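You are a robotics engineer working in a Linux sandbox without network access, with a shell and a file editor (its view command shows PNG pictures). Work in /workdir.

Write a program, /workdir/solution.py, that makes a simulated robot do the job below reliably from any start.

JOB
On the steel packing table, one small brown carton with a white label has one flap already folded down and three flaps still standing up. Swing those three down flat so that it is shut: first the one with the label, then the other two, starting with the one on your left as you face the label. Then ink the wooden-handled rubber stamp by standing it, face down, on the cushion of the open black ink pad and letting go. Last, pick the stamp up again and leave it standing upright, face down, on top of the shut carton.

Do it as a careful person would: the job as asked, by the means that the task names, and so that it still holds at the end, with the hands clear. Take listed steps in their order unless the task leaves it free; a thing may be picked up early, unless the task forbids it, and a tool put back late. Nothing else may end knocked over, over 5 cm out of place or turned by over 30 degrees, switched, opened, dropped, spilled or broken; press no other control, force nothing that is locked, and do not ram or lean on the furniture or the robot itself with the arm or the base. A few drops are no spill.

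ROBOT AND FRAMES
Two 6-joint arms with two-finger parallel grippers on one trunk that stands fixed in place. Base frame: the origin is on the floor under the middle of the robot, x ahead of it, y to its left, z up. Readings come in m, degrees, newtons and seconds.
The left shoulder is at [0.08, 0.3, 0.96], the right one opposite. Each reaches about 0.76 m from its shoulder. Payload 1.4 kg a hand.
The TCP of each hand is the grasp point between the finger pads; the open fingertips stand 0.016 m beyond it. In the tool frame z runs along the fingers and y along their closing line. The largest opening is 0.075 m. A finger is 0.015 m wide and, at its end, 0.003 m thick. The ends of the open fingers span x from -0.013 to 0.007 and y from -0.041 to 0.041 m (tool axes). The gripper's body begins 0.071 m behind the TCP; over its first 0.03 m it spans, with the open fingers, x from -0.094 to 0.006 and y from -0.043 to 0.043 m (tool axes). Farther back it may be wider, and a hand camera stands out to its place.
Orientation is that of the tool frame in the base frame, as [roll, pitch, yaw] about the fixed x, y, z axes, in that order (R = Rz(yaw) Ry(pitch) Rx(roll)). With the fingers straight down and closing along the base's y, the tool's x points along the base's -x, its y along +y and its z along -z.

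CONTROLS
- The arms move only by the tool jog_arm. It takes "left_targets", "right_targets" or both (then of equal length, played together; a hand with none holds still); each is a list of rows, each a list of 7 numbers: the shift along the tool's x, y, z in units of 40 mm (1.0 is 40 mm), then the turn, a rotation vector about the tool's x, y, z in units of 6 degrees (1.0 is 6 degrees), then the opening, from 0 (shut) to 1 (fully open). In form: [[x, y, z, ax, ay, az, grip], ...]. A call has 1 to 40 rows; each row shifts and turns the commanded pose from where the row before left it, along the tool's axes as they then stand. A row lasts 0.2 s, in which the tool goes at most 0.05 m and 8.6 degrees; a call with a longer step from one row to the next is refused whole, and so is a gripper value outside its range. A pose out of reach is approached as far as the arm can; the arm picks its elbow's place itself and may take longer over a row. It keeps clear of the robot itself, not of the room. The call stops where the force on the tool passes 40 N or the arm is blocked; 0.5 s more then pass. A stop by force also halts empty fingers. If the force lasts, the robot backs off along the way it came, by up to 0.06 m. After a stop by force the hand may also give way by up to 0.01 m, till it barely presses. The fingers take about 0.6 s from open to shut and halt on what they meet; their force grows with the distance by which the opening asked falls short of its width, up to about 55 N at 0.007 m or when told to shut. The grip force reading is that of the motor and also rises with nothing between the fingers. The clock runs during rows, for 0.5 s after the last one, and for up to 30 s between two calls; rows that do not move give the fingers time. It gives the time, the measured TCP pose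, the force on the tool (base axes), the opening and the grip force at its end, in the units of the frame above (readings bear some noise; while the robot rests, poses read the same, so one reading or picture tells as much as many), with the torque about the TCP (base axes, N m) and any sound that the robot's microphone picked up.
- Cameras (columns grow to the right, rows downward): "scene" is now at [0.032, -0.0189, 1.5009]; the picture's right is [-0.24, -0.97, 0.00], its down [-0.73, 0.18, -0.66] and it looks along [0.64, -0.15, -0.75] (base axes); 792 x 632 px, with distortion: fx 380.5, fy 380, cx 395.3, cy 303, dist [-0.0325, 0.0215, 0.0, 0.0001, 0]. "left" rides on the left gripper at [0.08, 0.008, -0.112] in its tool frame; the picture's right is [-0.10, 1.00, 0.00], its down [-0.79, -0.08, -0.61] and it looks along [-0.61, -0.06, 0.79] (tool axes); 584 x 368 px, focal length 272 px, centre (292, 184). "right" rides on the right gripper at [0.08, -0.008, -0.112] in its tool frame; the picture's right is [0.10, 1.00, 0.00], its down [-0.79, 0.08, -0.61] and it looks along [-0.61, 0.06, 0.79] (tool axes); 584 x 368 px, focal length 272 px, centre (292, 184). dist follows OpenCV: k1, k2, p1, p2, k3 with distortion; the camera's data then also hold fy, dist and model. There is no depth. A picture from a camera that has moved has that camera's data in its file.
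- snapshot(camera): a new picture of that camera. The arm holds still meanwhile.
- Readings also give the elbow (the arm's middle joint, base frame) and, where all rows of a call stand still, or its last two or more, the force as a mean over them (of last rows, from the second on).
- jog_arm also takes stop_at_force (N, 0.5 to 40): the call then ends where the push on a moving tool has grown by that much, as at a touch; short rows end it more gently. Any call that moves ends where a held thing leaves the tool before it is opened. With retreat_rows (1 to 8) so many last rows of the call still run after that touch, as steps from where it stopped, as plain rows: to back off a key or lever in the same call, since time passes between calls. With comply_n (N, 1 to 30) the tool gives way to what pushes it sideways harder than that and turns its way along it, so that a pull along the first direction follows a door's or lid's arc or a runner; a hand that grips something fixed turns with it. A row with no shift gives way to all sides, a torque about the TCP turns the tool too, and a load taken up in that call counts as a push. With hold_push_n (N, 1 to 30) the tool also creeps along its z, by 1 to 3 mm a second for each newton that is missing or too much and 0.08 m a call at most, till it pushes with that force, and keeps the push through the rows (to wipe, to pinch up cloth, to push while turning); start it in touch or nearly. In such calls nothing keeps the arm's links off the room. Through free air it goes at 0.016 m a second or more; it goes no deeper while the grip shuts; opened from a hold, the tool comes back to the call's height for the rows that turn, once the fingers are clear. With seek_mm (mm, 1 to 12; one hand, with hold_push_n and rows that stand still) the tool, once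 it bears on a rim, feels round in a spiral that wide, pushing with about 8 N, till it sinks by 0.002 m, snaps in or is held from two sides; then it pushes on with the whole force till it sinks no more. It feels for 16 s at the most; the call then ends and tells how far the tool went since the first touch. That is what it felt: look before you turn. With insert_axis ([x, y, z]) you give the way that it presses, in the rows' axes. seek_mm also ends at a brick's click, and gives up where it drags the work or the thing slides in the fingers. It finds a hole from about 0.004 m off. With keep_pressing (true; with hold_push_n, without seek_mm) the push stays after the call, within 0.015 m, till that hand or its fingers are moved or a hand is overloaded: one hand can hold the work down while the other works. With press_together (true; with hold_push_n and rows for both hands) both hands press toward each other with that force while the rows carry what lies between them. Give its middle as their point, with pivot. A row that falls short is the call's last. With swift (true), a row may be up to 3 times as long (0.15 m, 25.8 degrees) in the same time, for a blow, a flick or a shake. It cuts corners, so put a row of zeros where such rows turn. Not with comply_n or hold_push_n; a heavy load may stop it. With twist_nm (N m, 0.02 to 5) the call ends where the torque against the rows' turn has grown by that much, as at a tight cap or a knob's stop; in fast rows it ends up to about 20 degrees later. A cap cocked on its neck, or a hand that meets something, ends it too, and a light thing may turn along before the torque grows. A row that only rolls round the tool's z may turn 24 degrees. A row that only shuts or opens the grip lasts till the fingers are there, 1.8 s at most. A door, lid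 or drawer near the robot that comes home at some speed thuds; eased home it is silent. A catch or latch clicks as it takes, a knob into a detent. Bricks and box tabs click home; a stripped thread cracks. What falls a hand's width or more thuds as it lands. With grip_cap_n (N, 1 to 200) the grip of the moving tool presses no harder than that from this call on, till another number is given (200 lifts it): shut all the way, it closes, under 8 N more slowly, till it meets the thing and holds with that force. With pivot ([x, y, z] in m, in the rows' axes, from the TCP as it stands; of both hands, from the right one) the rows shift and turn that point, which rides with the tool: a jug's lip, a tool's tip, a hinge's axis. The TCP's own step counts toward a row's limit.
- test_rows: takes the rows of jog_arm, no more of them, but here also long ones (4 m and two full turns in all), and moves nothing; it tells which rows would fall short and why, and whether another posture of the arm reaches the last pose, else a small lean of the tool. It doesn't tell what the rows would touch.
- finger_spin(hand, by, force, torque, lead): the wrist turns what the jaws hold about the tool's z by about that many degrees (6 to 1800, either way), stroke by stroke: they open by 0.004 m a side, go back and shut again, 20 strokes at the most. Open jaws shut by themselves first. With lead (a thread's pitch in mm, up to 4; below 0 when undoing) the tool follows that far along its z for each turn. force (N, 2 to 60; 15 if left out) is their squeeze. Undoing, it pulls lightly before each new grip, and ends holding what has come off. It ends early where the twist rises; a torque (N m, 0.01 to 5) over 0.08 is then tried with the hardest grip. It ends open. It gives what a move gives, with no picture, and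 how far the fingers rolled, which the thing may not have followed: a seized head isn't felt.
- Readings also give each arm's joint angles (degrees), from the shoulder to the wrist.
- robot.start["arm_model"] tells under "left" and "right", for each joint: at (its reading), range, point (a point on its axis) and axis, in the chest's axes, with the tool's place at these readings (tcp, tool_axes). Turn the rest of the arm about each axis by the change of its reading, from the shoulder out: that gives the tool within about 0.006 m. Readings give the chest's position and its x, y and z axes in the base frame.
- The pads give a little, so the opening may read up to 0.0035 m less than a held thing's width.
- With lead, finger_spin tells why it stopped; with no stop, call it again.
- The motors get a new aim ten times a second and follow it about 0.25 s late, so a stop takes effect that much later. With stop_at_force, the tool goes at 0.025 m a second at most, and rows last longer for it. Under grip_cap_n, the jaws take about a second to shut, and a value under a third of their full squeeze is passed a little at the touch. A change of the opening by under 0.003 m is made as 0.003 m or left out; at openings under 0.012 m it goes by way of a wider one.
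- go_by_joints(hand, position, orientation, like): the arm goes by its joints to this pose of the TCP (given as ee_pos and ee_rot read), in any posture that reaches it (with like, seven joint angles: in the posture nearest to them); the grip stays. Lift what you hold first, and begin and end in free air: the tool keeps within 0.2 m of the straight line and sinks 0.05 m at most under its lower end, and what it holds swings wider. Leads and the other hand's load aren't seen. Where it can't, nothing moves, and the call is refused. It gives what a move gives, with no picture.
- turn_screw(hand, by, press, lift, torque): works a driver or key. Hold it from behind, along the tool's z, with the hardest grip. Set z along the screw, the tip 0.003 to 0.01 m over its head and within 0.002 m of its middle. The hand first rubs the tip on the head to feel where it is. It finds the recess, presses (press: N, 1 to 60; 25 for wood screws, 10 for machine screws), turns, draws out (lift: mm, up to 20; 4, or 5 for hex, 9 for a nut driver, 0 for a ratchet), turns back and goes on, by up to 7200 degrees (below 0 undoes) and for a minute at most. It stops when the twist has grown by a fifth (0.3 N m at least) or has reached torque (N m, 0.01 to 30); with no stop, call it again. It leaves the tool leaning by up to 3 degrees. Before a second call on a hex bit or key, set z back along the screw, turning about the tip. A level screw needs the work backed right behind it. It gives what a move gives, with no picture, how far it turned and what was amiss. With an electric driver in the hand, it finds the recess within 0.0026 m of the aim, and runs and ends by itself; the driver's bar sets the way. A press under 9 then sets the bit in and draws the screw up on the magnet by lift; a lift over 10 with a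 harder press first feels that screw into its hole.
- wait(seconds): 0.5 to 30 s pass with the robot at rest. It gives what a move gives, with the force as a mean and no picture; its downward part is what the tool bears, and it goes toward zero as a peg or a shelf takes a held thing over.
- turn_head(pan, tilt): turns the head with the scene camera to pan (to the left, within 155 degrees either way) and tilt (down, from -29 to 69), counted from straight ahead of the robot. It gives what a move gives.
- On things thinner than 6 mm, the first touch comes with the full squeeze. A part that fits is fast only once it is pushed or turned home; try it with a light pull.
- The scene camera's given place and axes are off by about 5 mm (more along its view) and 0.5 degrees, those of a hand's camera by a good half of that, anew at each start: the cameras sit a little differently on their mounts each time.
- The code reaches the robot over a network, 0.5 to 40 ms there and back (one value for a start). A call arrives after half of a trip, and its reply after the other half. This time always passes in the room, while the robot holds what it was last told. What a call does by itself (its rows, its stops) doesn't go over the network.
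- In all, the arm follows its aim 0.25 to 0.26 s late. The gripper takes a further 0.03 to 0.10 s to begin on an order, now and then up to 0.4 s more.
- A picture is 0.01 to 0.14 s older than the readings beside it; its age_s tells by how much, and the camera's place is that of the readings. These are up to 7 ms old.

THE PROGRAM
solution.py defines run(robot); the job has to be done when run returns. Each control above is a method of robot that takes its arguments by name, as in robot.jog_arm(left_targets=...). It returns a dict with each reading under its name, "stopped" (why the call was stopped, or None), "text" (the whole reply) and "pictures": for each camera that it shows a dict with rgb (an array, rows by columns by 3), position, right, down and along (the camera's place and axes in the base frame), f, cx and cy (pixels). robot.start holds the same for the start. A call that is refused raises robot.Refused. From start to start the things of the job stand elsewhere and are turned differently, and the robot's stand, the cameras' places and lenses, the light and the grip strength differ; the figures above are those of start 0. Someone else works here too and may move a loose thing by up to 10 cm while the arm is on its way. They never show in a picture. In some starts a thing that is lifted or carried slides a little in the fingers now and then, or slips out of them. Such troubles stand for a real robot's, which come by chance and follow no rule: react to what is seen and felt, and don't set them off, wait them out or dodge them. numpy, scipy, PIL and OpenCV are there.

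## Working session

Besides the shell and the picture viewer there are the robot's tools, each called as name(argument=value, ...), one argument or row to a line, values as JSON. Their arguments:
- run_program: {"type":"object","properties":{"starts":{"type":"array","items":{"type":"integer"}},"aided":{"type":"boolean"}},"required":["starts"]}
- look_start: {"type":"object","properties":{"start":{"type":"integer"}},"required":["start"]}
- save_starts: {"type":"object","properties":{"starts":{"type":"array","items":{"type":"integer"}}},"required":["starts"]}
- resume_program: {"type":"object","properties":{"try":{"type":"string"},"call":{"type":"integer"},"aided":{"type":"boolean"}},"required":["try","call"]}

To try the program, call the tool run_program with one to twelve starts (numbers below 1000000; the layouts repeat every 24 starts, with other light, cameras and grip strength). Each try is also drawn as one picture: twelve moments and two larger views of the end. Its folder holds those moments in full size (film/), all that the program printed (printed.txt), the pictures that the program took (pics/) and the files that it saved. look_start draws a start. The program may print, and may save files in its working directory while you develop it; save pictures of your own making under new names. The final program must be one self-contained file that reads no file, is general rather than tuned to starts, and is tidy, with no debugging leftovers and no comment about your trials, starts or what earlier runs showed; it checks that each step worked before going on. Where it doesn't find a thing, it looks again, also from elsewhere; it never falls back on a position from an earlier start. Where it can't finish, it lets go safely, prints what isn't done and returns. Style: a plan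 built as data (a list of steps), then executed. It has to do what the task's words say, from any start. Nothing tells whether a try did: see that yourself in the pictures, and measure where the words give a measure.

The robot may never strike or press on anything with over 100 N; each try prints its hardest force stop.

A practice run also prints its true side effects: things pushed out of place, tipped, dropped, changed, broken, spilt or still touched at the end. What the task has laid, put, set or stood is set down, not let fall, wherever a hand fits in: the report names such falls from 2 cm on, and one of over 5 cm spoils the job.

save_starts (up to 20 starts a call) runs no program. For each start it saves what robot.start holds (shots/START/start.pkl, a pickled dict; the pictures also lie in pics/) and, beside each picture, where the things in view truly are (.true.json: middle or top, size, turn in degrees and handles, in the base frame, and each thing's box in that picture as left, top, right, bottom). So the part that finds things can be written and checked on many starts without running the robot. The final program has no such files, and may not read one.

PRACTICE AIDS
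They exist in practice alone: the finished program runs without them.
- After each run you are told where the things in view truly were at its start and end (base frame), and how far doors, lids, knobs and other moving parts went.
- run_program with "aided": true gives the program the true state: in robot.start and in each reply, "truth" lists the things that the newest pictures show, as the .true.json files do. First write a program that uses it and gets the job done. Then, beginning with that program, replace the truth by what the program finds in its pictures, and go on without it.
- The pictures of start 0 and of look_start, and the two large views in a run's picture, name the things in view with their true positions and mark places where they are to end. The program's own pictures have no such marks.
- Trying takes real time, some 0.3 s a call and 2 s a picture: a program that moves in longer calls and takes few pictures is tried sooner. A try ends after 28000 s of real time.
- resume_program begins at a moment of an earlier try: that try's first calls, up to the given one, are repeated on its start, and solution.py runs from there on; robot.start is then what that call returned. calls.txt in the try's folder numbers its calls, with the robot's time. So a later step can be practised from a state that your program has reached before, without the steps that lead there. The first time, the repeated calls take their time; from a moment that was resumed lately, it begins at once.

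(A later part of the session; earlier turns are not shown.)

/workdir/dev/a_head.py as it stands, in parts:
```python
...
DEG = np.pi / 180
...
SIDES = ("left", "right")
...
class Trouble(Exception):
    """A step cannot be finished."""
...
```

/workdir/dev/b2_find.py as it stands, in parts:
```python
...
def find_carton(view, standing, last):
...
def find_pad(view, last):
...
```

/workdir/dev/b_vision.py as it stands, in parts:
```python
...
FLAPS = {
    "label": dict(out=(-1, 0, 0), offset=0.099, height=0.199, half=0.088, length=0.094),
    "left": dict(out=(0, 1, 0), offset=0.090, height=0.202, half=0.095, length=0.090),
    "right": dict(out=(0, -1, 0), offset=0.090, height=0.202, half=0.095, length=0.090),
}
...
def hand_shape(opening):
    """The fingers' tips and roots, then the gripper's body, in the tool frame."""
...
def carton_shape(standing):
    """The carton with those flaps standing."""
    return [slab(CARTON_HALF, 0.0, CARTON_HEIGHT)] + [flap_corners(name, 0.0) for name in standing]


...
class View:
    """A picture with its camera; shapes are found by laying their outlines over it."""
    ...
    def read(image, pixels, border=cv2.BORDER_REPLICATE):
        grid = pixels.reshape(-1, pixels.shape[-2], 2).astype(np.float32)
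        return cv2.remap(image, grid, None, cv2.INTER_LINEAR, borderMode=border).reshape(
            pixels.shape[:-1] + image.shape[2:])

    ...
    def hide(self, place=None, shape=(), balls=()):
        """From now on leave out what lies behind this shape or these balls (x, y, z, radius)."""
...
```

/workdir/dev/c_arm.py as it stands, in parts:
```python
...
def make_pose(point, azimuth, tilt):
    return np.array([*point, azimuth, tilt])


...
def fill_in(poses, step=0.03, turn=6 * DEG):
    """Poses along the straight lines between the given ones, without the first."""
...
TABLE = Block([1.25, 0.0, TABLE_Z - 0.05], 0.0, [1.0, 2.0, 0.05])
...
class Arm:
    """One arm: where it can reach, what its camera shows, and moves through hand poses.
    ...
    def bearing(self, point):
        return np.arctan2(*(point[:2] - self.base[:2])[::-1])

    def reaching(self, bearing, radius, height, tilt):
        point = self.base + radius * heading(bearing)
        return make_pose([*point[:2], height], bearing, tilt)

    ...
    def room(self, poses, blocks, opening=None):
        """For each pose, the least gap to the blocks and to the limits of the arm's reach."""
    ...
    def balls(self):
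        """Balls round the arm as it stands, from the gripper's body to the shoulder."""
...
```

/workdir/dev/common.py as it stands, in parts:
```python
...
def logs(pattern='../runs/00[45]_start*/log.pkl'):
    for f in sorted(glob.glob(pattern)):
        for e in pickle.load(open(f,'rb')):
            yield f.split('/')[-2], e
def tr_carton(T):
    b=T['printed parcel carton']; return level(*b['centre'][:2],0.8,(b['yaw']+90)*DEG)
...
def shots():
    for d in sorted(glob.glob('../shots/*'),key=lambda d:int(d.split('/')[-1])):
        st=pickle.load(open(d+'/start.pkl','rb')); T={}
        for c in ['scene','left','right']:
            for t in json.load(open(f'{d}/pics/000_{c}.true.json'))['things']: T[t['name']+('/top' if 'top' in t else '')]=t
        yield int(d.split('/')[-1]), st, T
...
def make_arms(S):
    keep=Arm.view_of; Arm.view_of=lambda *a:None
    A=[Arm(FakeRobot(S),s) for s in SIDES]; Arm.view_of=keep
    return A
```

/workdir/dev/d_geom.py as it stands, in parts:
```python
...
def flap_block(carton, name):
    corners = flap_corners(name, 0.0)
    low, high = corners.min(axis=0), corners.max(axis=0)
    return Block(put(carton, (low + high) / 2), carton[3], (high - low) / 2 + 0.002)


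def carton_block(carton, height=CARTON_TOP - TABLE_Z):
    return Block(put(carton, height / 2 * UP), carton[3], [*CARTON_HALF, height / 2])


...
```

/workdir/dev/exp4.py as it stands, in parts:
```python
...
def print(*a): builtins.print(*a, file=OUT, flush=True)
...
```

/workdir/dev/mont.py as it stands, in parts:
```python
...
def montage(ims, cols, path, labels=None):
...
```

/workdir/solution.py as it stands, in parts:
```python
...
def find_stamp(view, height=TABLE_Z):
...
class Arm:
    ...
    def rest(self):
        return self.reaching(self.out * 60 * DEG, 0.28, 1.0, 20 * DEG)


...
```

```bash
cd /workdir/dev; cat common.py; cat t_plan.py; cat exp3.py; cat t_sb.py; ls ../runs ../shots | head -80
```

```text
import pickle, json, time, glob, sys
from mont import montage
exec(open('a_head.py').read()); exec(open('b_vision.py').read()); exec(open('b2_find.py').read()); exec(open('c_arm.py').read()); exec(open('d_geom.py').read())
def logs(pattern='../runs/00[45]_start*/log.pkl'):
    for f in sorted(glob.glob(pattern)):
        for e in pickle.load(open(f,'rb')):
            yield f.split('/')[-2], e
def tr_carton(T):
    b=T['printed parcel carton']; return level(*b['centre'][:2],0.8,(b['yaw']+90)*DEG)
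def tr_stamp(T):
    t=T['rubber stamp']; return level(*t['centre'][:2],t['centre'][2]-0.039,t['yaw']*DEG)
def tr_pad(T):
    if 'ink pad/top' in T: t=T['ink pad/top']; return level(*t['top'][:2],0.8,t['yaw']*DEG)
    t=T['ink pad']; y=t['yaw']*DEG; c=np.array(t['centre'])-0.036*heading(y+np.pi/2); return level(*c[:2],0.8,y)
def tr_flaps(T): return [T["printed parcel carton %s flap" % n]["now"] for n in ("front", "left", "right", "back")]
def shots():
    for d in sorted(glob.glob('../shots/*'),key=lambda d:int(d.split('/')[-1])):
        st=pickle.load(open(d+'/start.pkl','rb')); T={}
        for c in ['scene','left','right']:
            for t in json.load(open(f'{d}/pics/000_{c}.true.json'))['things']: T[t['name']+('/top' if 'top' in t else '')]=t
        yield int(d.split('/')[-1]), st, T
def draw(pic,items,centre,half,zoom):
    v=View(pic); c=np.round(v.project(np.array(centre))).astype(int)
    im=cv2.copyMakeBorder(pic['rgb'],400,400,400,400,cv2.BORDER_CONSTANT)[c[1]-half+400:c[1]+half+400,c[0]-half+400:c[0]+half+400]
    im=cv2.resize(im,None,fx=zoom,fy=zoom,interpolation=cv2.INTER_CUBIC)
    for place,shape,*lines in items:
        p,n=v.outline(place,shape,120,*lines)
        for q in (v.project(put(place,p))-c+half+0.5)*zoom-0.5: cv2.circle(im,(int(round(q[0])),int(round(q[1]))),1,(0,255,0),-1)
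    return im
def hand_place(r,s): return np.r_[r[s+'_ee_pos'],np.array(r[s+'_ee_rot'])[::-1]*DEG]
_cal={}
def calib(run,side):
    k=(int(run.split('start')[1]),side)
    if k not in _cal:
        S=pickle.load(open('../shots/%d/start.pkl'%k[0],'rb')); v=View(S['pictures'][side]); h=hand_place(S,side)
        p,m=v.fit(h,[.004,.004,.004,0,0,0],hand_shape(0.075)[:4],black_edge,(5,3,2,1.3),tries=1)
        _cal[k]=axes_of(h).T@(h[:3]-p[:3]); print('   calib',k,round(m,2),(_cal[k]*1000).round(1))
    return _cal[k]
def hand_view(run,e):
    v=View(e['pic']); s=e['cam']; h=hand_place(e['read'],s)
    v.place+=axes_of(h)@calib(run,s); v.hide(h,hand_shape(e['read'][s+'_grip_width'])); return v,h
def overlay(pic,v,items):
    im=pic['rgb'].copy()
    for place,shape,*lines in items:
        p,n=v.outline(place,shape,300,*lines)
        for q in v.project(put(place,p)): cv2.circle(im,(int(round(q[0])),int(round(q[1]))),1,(0,255,0),-1)
    return im
class FakeRobot:
    def __init__(self,S): self.start=S
def arms_for(run,read):
    S=pickle.load(open('../shots/%d/start.pkl'%(int(run.split('start')[1])%24),'rb'))
    A=make_arms(S)
    for a in A: a.note(read)
    return A
def scene_view(run,e):
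    v=View(e['pic']); A=arms_for(run,e['read'])
    for a in A: v.hide(a.place,hand_shape(a.opening),a.balls())
    return v,A

def make_arms(S):
    keep=Arm.view_of; Arm.view_of=lambda *a:None
    A=[Arm(FakeRobot(S),s) for s in SIDES]; Arm.view_of=keep
    return A
exec(open('common.py').read())
for s,S,T in shots():
    if s%2!=int(sys.argv[1]): continue
    t=time.time(); A=make_arms(S); c=tr_carton(T); o=[s]; standing=['label','left','right']
    try: pad=tr_pad(T); st=tr_stamp(T)
    except KeyError: print(s,'no truth'); continue
    B=lambda: [TABLE,carton_block(c)]+[flap_block(c,n) for n in standing]
    g=[]
    for a in A:
        up=make_pose([*a.aim[:2],max(a.aim[2],0.97)],*a.aim[3:])
        g.append(a.room(fill_in([a.aim,up,a.reaching(a.bearing(a.aim),0.26,1.0,15*DEG),a.rest]),B()).min()); a.aim=a.rest
    o.append('%.3f'%min(g))
    for n in list(standing):
        a,p=choose_push(A,c,n,standing); a.grip=0; w=a.route(push_start(c,n,*p),B()); standing.remove(n)
        e=push_pose(c,n,90*DEG,*p); a.aim=make_pose([*e[:2],1.08],*e[3:]); w2=a.route(a.rest,B()); a.aim=a.rest
        o.append('%s %.0f %.0f/%.0f%s%s'%(a.side[0],p[0]*1000,p[1]/DEG,p[2]/DEG,'' if w else ' NOWAY','' if w2 else ' NOBACK'))
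    for goals in (cushion_goals(pad),carton_goals(c)):
        r=choose_carry(A,st,goals,B())
        if r is None: o.append('NONE'); break
        a,tilt,a1,goal,a2=r; a.grip=1; g1=grasp_pose(st,a1,tilt); g2=grasp_pose(goal,a2,tilt)
        w=[a.route(backed_off(g1,0.07),B()+[stamp_block(st)])]
        a.aim=shifted(g1,0.045*UP); a.load=[(*((put(st,[x,0,0.012])-g1[:3])@tool_axes(a1,tilt)),0.018) for x in (-0.018,0,0.018)]
        w.append(a.route(shifted(g2,HOVER*UP),B())); a.load=[]
        room=a.room([g1,g2],B(),0.075)
        o.append('%s t%.0f %.0f>%.0f y%.0f u%.0f r%s'%(a.side[0],tilt/DEG,(a1-a.bearing(st))/DEG,(a2-a.bearing(goal))/DEG,wrap(st[3]+a2-a1-goal[3],np.pi)/DEG,(goal[0]-c[0])*1000*(goal[2]>1),(room*1000).round().astype(int)))
        st=level(*goal[:3],st[3]+a2-a1); a.aim=backed_off(g2,0.07); w.append(a.route(a.rest,B()+[stamp_block(st)])); a.aim=a.rest
        if not all(w): o.append('NOWAY%s'%[bool(x) for x in w])
    print(*o,'%.0fs'%(time.time()-t),sep=' | ',flush=True)
import pickle
LOG = []
import builtins
OUT = open("out.txt", "w")
def print(*a): builtins.print(*a, file=OUT, flush=True)
def run(robot):
    try:
        job(robot)
    finally:
        pickle.dump(LOG, open("log.pkl", "wb"))

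class Spy:
    def __init__(self, robot):
        self.r = robot; self.start = robot.start; self.truth = {}; self.last = robot.start; self.take(robot.start)
    def take(self, r):
        for t in r.get("truth", []):
            self.truth[t["name"] + ("/top" if "top" in t else "")] = t
        if "time_s" in r: self.last = r
        return r
    def __getattr__(self, n):
        return lambda **k: self.take(getattr(self.r, n)(**k))

def job(robot):
    robot = Spy(robot)
    T = robot.truth
    arms = [Arm(robot, s) for s in SIDES]
    def snap(cam, label):
        r = robot.snapshot(camera=cam)
        LOG.append(dict(label=label, cam=cam, pic=r["pictures"][cam], truth=dict(T), read={k: v for k, v in robot.last.items() if k not in ("pictures", "truth", "text", "arm_model")}))
    def box():
        b = T["printed parcel carton"]; return np.r_[b["centre"][:2], (b["yaw"]+90)*DEG]
    def ang(): return [T["printed parcel carton %s flap" % n]["now"] for n in ("front", "left", "right", "back")]
    def stamp():
        t = T["rubber stamp"]; return np.r_[t["centre"][:2], t["centre"][2]-0.039, t["yaw"]*DEG]
    for arm in arms:
        arm.move([make_pose([*arm.aim[:2], max(arm.aim[2], 0.97)], *arm.aim[3:])])
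        arm.move([arm.reaching(arm.bearing(arm.aim), 0.26, 1.0, 15*DEG), arm.rest])
    robot.turn_head(pan=5, tilt=48)
    snap("scene", "overview")
    standing = ["label", "left", "right"]
    for name in list(standing):
        c = box()
        arm, push = choose_push(arms, c, name, standing)
        print(name, arm.side, np.round(push[0], 3), np.round(np.array(push[1:])/DEG))
        arm.grip = 0.0
        def read_angle():
            tip = arm.point + arm.axes @ FINGERTIP - flap_point(c, name, 0, 0)
            return np.arctan2(tip @ (-turned(c[2]) @ FLAPS[name]["out"]), tip[2])/DEG
        idx = ["label", "left", "right"].index(name)
        a0 = -40
        for a1 in ((78, 93) if name == "label" else (75, 99)):
            blocks = [TABLE, carton_block(c), stamp_block(stamp())] + [flap_block(c, n, 0 if (n != name or a0 < 0) else 75*DEG) for n in standing]
            arm.travel(push_pose(c, name, a0*DEG, *push), blocks)
            if a0 < 0: snap("scene", name+"pre")
            arm.move([push_pose(c, name, a*DEG, *push) for a in np.linspace(a0, a1-12, 12)[1:]], 0.01)
            for k in range(12):
                rest = a1 - ang()[idx]
                want = push_pose(c, name, a1*DEG, *push)
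                print("  ", k, "aim-read", ((arm.aim[:3]-arm.point)*1000).round(1), "read %.1f" % read_angle(), "true", ang(), robot.last[arm.side+"_ft_force"])
                if rest < 1.5 or arm.point[2]-arm.aim[2] > 0.028: break
                arm.move([shifted(arm.aim, -UP*min(0.006, 0.7*rest*DEG*PUSH_RADIUS))], 0.003)
            a0 = 35
            arm.move([make_pose([*arm.aim[:2], 1.08], *arm.aim[3:])], 0.015)
            blocks = [TABLE, carton_block(c), stamp_block(stamp())] + [flap_block(c, n, 0 if n != name else 75*DEG) for n in standing]
            arm.travel(arm.rest, blocks)
            snap("scene", f"{name}{a1}")
            print("     after", ang(), box())
        standing.remove(name)
    blocks = [TABLE, carton_block(box())]
    st = stamp()
    pad = T["ink pad/top"]; pad = np.r_[pad["top"][:2], pad["yaw"]*DEG]
    p1 = st[:3] + KNOB_Z*UP; p2 = np.r_[pad[:2], CUSHION_Z+KNOB_Z]
    arm = arms[0]; best = None
    for tilt in range(0, 66, 5):
        for d2 in range(-90, 91, 5):
            a2 = arm.bearing(p2)+d2*DEG
            d1 = wrap(a2-(pad[2]-st[3])-arm.bearing(p1), np.pi)
            g1, g2 = make_pose(p1, arm.bearing(p1)+d1, tilt*DEG), make_pose(p2, a2, tilt*DEG)
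            cost = abs(tilt-35)*.5+max(abs(d1/DEG), abs(d2))
            if (best is None or cost < best[0]) and arm.room([g1, backed_off(g1, 0.07), g2, shifted(g2, 0.03*UP), backed_off(g2, 0.07)], blocks, 0.075) >= 0.02:
                best = (cost, g1, g2)
    def report(label, arm):
        t = T["rubber stamp"]
        print(label, "read", arm.point.round(4), "stamp-read", ((np.array(t["centre"])+[0, 0, KNOB_Z-0.039]-arm.point)*1000).round(1), "yaw", t["yaw"], "tilt", t["tilt"], "open", arm.opening, robot.last[arm.side+"_grip_force"], robot.last[arm.side+"_ft_force"], "aim-read", ((arm.aim[:3]-arm.point)*1000).round(1))
    def transfer(arm, g1, g2, tag):
        print(tag, arm.side, (g1[3:]/DEG).round(), (g2[3:]/DEG).round())
        arm.grip = 1.0
        arm.travel(backed_off(g1, 0.07), blocks+[stamp_block(stamp())])
        snap(arm.side, tag+"pre7"); report("pre", arm)
        g1 = make_pose(stamp()[:3]+KNOB_Z*UP, *g1[3:])
        arm.move([backed_off(g1, 0.035)], 0.01); pass
        arm.move([g1], 0.01); arm.settle(g1[:3]); snap(arm.side, tag+"at"); report("at", arm)
        arm.set_grip(0.0, grip_cap_n=25); arm.set_grip(0.0); report("shut", arm); pass
        arm.move([shifted(arm.aim, 0.05*UP)], 0.01); report("lifted", arm); snap(arm.side, tag+"lifted")
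        axes = tool_axes(*g1[3:])
        arm.load = [(*(axes.T @ [0, 0, -0.035]), 0.035)]
        arm.travel(shifted(backed_off(g2, 0.06), 0.01*UP), blocks, 0.02); report("near", arm); snap("scene", tag+"near")
        arm.move([shifted(g2, 0.02*UP)], 0.01); arm.settle(g2[:3]+0.02*UP); report("above", arm); snap(arm.side, tag+"above"); snap("scene", tag+"above")
        for i in range(6):
            arm.move([shifted(arm.aim, -0.006*UP)], 0.003); report("down", arm)
        arm.load = []
        arm.set_grip(1.0); report("open", arm); pass
        arm.move([backed_off(arm.aim, 0.07)], 0.015); snap(arm.side, tag+"left")
        arm.travel(arm.rest, blocks+[stamp_block(stamp())]); snap("scene", tag+"done"); report("done", arm)
    transfer(arm, best[1], best[2], "pad_")
    p2 = stamp()[:3] + KNOB_Z*UP; best = None; c = box()
    for arm in arms:
        for tilt in range(0, 70, 5):
            for u in (0, -0.02, -0.04, -0.05):
                for v in (0.045, -0.045):
                    p3 = np.r_[c[:2], CARTON_TOP+KNOB_Z]+turned(c[2])@[u, v, 0]
                    g3 = make_pose(p3, arm.bearing(p3), tilt*DEG)
                    if arm.room([g3, shifted(g3, 0.03*UP), backed_off(g3, 0.07)], blocks, 0.075) < 0.02: continue
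                    for d2 in (0, 10, -10, 20, -20, 30, -30):
                        g2 = make_pose(p2, arm.bearing(p2)+d2*DEG, tilt*DEG)
                        cost = abs(tilt-35)+abs(d2)*.5+abs(u)*100+abs(v-.045)*100
                        if (best is None or cost < best[0]) and arm.room([g2, shifted(g2, 0.03*UP), backed_off(g2, 0.07)], blocks, 0.075) >= 0.02:
                            best = (cost, arm, g2, g3)
    transfer(*best[1:], "top_")
    print(ang())
exec(open('common.py').read()); exec(open('c_arm.py').read())
ims=[];lab=[]
rng=np.random.default_rng(1)
for run,e in logs('../runs/005_start*/log.pkl'):
    if e['cam']!='scene' or e['label'] not in('overview','right99','pad_above','pad_done','pad_near'): continue
    v,A=scene_view(run,e); s=tr_stamp(e['truth']); pad=tr_pad(e['truth']); c=tr_carton(e['truth'])
    if e['label']=='overview': C0,m=fit_carton(v,c,['label','left','right'],0.012); continue
    C,mc=fit_carton(v,C0,[],0.006); v.hide(C,carton_shape([]))
    if e['label']=='right99': P0,m=v.fit(pad+C-c,[0.008, 0.008, 0, 4 * DEG, 0, 0], PAD_SHAPE, black_edge, (4,2.5, 1.8, 1.3)); print(run,'pad',round(m,2),((P0-pad)[:2]*1000).round(),'carton',round(mc,2),((C-c)[:2]*1000).round(),((C0-c)[:2]*1000).round()); continue
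    g=s+P0-pad+np.r_[rng.normal(0,0.007,2),0,rng.normal(0,0.05),0,0]
    S,m=v.fit(g,[0.012,0.012,0,6*DEG,0,0],STAMP_SHAPE,brown_edge,(4,2.5,1.6,1.1),tries=3)
    im=e['pic']['rgb'].copy(); im[v.open<0.5,2]=140
    v.hide(S,STAMP_SHAPE)
    P,mp=fit_pad(v,P0)
    print('   ',e['label'],'stamp %.2f'%m,(((S-P0)-(s-pad))[:2]*1000).round(),'yaw %.0f'%(wrap(S[3]-s[3],np.pi)/DEG),'tilt',e['truth']['rubber stamp']['tilt'],'pad %.2f'%mp,((P-P0)[:2]*1000).round())
    ims.append(draw(dict(e['pic'],rgb=im),[(S,STAMP_SHAPE),(P,PAD_SHAPE)],put(pad,[0,0,0.03]),60,2.5)); lab.append(run+e['label'])
montage(ims,6,'../pics/hp.png',lab)
../runs:
003_start4
004_start2
005_start0
005_start1
005_start10
005_start19
005_start22
005_start3
006_start0
006_start1
006_start2
006_start3

../shots:
0
1
10
11
12
13
14
15
16
17
18
19
2
20
21
22
23
3
4
5
6
7
8
9
```

```bash
cd /workdir; ls runs/005_start1 runs/005_start1/film | head -40; cat dev/mont.py; cd dev; cat > m9.py <<'E'
exec(open('common.py').read())
ims=[];lab=[]
for run,e in logs('../runs/005_start*/log.pkl'):
    if e['cam']=='scene' and e['label'] in('overview','top_done') and run in ('005_start1','005_start19'):
        ims.append(e['pic']['rgb']); lab.append(run+e['label'])
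montage(ims,2,'../pics/ov.png',lab)
E
python m9.py
```

```text
runs/005_start1:
calls.txt
film
film.png
log.pkl
out.txt
pics
printed.txt
solution.py

runs/005_start1/film:
00_0s.png
01_16s.png
02_32s.png
03_45s.png
04_64s.png
05_78s.png
06_94s.png
07_117s.png
08_135s.png
09_152s.png
10_176s.png
11_191s.png
import numpy as np, cv2
def montage(ims, cols, path, labels=None):
    h=max(i.shape[0] for i in ims); w=max(i.shape[1] for i in ims)
    rows=(len(ims)+cols-1)//cols
    M=np.zeros((rows*h,cols*w,3),np.uint8)
    for k,i in enumerate(ims):
        i=np.ascontiguousarray(i).copy()
        if labels: cv2.putText(i,str(labels[k]),(3,14),0,0.45,(255,0,0),1)
        M[k//cols*h:k//cols*h+i.shape[0],k%cols*w:k%cols*w+i.shape[1]]=i
    cv2.imwrite(path,M[...,::-1])
```

View /workdir/pics/ov.png

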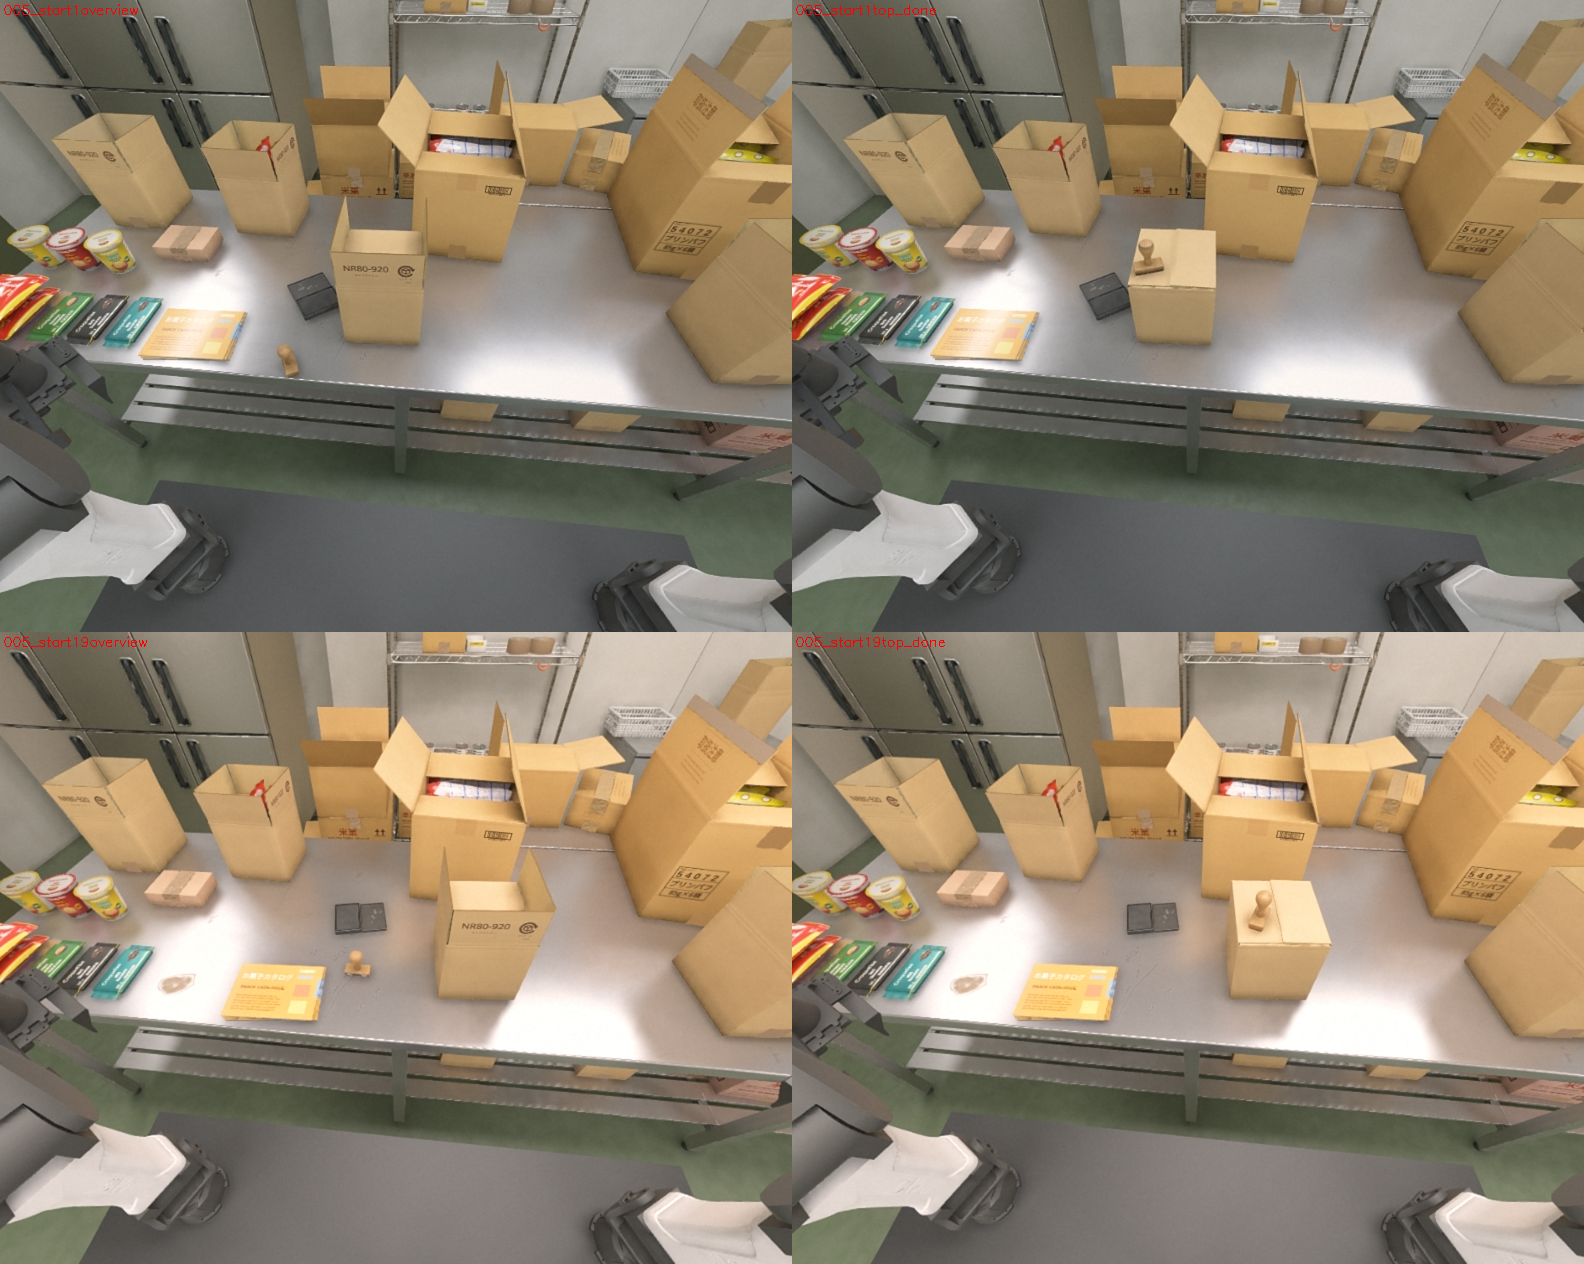

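```bash
cd /workdir/dev; cat > t_start.py <<'E'
exec(open('common.py').read())
for s,S,T in shots():
    A=make_arms(S); c=tr_carton(T); o=[s]; standing=['label','left','right']
    B=[carton_block(c)]+[flap_block(c,n) for n in standing]
    for a in A:
        up=make_pose([*a.aim[:2],max(a.aim[2],0.97)],*a.aim[3:])
        p=fill_in([a.aim,up,a.reaching(a.bearing(a.aim),0.26,1.0,15*DEG),a.rest])
        o.append('%s %s az%.0f t%.0f lim %.3f tab %.3f box %.3f'%(a.side[0],a.aim[:3].round(2),a.aim[3]/DEG,a.aim[4]/DEG,a.room(p,[]).min(),a.room(p,[TABLE]).min(),a.room(p,B).min()))
    print(*o,sep=' | ')
E
python t_start.py; cat ../runs/006_start0/calls.txt | head -20
```

```text
0 | l [0.31 0.3  1.03] az-1 t-0 lim 0.001 tab 0.001 box 0.001 | r [ 0.24 -0.46  1.03] az-0 t-0 lim 0.000 tab 0.000 box 0.000
1 | l [0.4  0.3  0.88] az-0 t0 lim 0.034 tab 0.034 box 0.034 | r [ 0.4  -0.3   0.88] az-0 t-0 lim 0.033 tab 0.033 box 0.033
2 | l [0.39 0.3  0.89] az0 t-1 lim 0.030 tab 0.030 box 0.030 | r [ 0.4  -0.3   0.88] az0 t-0 lim 0.033 tab 0.033 box 0.033
3 | l [0.31 0.3  0.89] az-0 t1 lim 0.053 tab 0.053 box 0.053 | r [ 0.4  -0.3   0.88] az0 t0 lim 0.034 tab 0.034 box 0.034
4 | l [0.4  0.3  0.89] az-0 t0 lim 0.034 tab 0.034 box 0.034 | r [ 0.31 -0.3   0.88] az0 t0 lim 0.053 tab 0.053 box 0.053
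5 | l [0.4  0.3  0.89] az-0 t1 lim 0.035 tab 0.035 box 0.035 | r [ 0.4  -0.3   0.88] az0 t0 lim 0.033 tab 0.033 box 0.033
6 | l [0.4  0.3  0.89] az-0 t0 lim 0.034 tab 0.034 box 0.034 | r [ 0.4  -0.3   0.88] az-0 t-0 lim 0.033 tab 0.033 box 0.033
7 | l [0.4  0.3  0.88] az-1 t0 lim 0.034 tab 0.034 box 0.034 | r [ 0.4  -0.3   0.88] az1 t0 lim 0.034 tab 0.034 box 0.034
8 | l [0.4  0.3  0.88] az-0 t-0 lim 0.033 tab 0.033 box 0.033 | r [ 0.4  -0.3   0.88] az0 t-0 lim 0.033 tab 0.033 box 0.033
9 | l [0.31 0.3  0.88] az-0 t0 lim 0.052 tab 0.052 box 0.052 | r [ 0.4  -0.3   0.88] az0 t0 lim 0.034 tab 0.034 box 0.034
10 | l [0.4  0.3  0.89] az-1 t0 lim 0.034 tab 0.034 box 0.034 | r [ 0.31 -0.3   0.88] az0 t0 lim 0.052 tab 0.052 box 0.052
11 | l [0.4  0.3  0.88] az-0 t0 lim 0.033 tab 0.033 box 0.033 | r [ 0.4  -0.3   0.88] az0 t0 lim 0.034 tab 0.034 box 0.034
12 | l [0.4  0.3  0.89] az-0 t0 lim 0.034 tab 0.034 box 0.034 | r [ 0.4  -0.3   0.88] az0 t-0 lim 0.033 tab 0.033 box 0.033
13 | l [0.4  0.3  0.89] az-0 t0 lim 0.034 tab 0.034 box 0.034 | r [ 0.4  -0.3   0.88] az-0 t0 lim 0.034 tab 0.034 box 0.034
14 | l [0.4  0.3  0.89] az-0 t1 lim 0.035 tab 0.035 box 0.035 | r [ 0.38 -0.41  0.88] az1 t-0 lim 0.034 tab 0.034 box 0.034
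15 | l [0.4  0.3  0.89] az-0 t0 lim 0.034 tab 0.034 box 0.034 | r [ 0.4  -0.3   0.89] az0 t1 lim 0.035 tab 0.035 box 0.005
16 | l [0.4  0.3  0.88] az-1 t0 lim 0.034 tab 0.034 box 0.034 | r [ 0.31 -0.3   0.88] az0 t0 lim 0.052 tab 0.052 box 0.022
17 | l [0.4  0.3  0.89] az-0 t1 lim 0.035 tab 0.035 box 0.035 | r [ 0.4  -0.3   0.88] az0 t0 lim 0.034 tab 0.034 box 0.034
18 | l [0.4  0.3  0.88] az0 t-0 lim 0.032 tab 0.032 box 0.032 | r [ 0.4  -0.3   0.88] az0 t-0 lim 0.033 tab 0.033 box 0.033
19 | l [0.4  0.3  0.89] az-0 t0 lim 0.034 tab 0.034 box 0.034 | r [ 0.39 -0.3   0.89] az1 t-1 lim 0.031 tab 0.031 box 0.011
20 | l [0.4  0.3  0.88] az-0 t0 lim 0.033 tab 0.033 box 0.033 | r [ 0.4  -0.3   0.88] az0 t-0 lim 0.033 tab 0.033 box 0.033
21 | l [0.31 0.3  0.89] az-0 t0 lim 0.052 tab 0.052 box 0.052 | r [ 0.4  -0.3   0.88] az-0 t0 lim 0.034 tab 0.034 box 0.034
22 | l [0.4  0.3  0.89] az0 t0 lim 0.034 tab 0.034 box 0.016 | r [ 0.4  -0.3   0.88] az0 t0 lim 0.034 tab 0.034 box 0.034
23 | l [0.4  0.3  0.89] az-0 t0 lim 0.034 tab 0.034 box 0.034 | r [ 0.31 -0.3   0.88] az0 t0 lim 0.052 tab 0.052 box 0.052
1 0.8 s jog_arm
2 4.2 s jog_arm
3 4.9 s jog_arm
4 7.6 s jog_arm
5 8.9 s turn_head
6 8.9 s snapshot
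7 12.7 s jog_arm
8 12.8 s snapshot
9 12.8 s snapshot
10 15.6 s jog_arm
11 15.6 s snapshot
12 16.8 s jog_arm
13 16.8 s snapshot
14 17.9 s jog_arm
15 17.9 s snapshot
16 19.1 s jog_arm
17 19.1 s snapshot
18 20.3 s jog_arm
19 20.3 s snapshot
20 21.0 s jog_arm
```

```bash
cd /workdir/dev; sed -i 's/up=make_pose(\[\*a.aim\[:2\],max(a.aim\[2\],0.97)\],\*a.aim\[3:\])/up=shifted(a.aim,0.035*UP)/' t_start.py; python t_start.py | awk -F'|' '{print $1, $2, "|", $3}' | grep -E "^(0|15|16|19|22|14) "
cat > e_job.py <<'E'


# ---------------------------------------------------------------- the job

HEAD_POSES = [(5, 48), (22, 53), (-15, 53), (5, 40)]        # pan and tilt, in degrees
CLEAR_HEIGHT = 1.08                                         # a hand over the shut carton


class Job:
    """What is known of the table, and the deeds and checks that the plan is made of."""

    def __init__(self, robot):
        self.robot = robot
        self.arms = [Arm(robot, side) for side in SIDES]
        self.head = None
        self.overview = None            # the scene picture in which the things were last found
        self.carton = self.pad = self.stamp = None
        self.standing = list(FLAPS)     # the flaps that are not yet shut
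        self.touched = set()
        self.doubted = []               # places at which a hand's camera saw no stamp
        self.busy = None                # the arm that is away from its rest, and its way out

    # Looking

    def scene(self):
        view = View(self.robot.snapshot(camera="scene")["pictures"]["scene"])
        for arm in self.arms:
            view.hide(arm.place, hand_shape(arm.opening), arm.balls())
        return view

    def upright_flaps(self):
        return [name for name in self.standing if name not in self.touched]

    def survey(self, everything=True):
        """Find the carton, or everything, with the arms at rest."""
        missing = "carton"
        for head in HEAD_POSES:
            if head != self.head:
                self.robot.turn_head(pan=head[0], tilt=head[1])
                self.head = head
            view = self.overview = self.scene()
            carton = find_carton(view, self.upright_flaps(), self.carton)
            if carton is None:
                continue
            self.carton = carton
            if not everything:
                return
            pad = find_pad(view.without(carton, carton_shape(self.standing)), self.pad)
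            if pad is None:
                missing = "ink pad"
                continue
            self.pad = pad
            stamp = find_stamp(view, carton, pad, self.stamp, self.doubted)
            if stamp is None:
                missing = "stamp"
                continue
            self.stamp = stamp
            return
        raise Trouble(f"the {missing} is not to be seen")
E
```

```text
0   l [0.31 0.3  1.03] az-1 t-0 lim -0.029 tab -0.029 box -0.029  |  r [ 0.24 -0.46  1.03] az-0 t-0 lim -0.029 tab -0.029 box -0.029
14   l [0.4  0.3  0.89] az-0 t1 lim 0.073 tab 0.073 box 0.073  |  r [ 0.38 -0.41  0.88] az1 t-0 lim 0.074 tab 0.074 box 0.046
15   l [0.4  0.3  0.89] az-0 t0 lim 0.071 tab 0.071 box 0.071  |  r [ 0.4  -0.3   0.89] az0 t1 lim 0.073 tab 0.073 box 0.005
16   l [0.4  0.3  0.88] az-1 t0 lim 0.073 tab 0.073 box 0.073  |  r [ 0.31 -0.3   0.88] az0 t0 lim 0.077 tab 0.077 box 0.022
19   l [0.4  0.3  0.89] az-0 t0 lim 0.068 tab 0.068 box 0.068  |  r [ 0.39 -0.3   0.89] az1 t-1 lim 0.066 tab 0.066 box 0.011
22   l [0.4  0.3  0.89] az0 t0 lim 0.073 tab 0.073 box 0.016  |  r [ 0.4  -0.3   0.88] az0 t0 lim 0.073 tab 0.073 box 0.073
```

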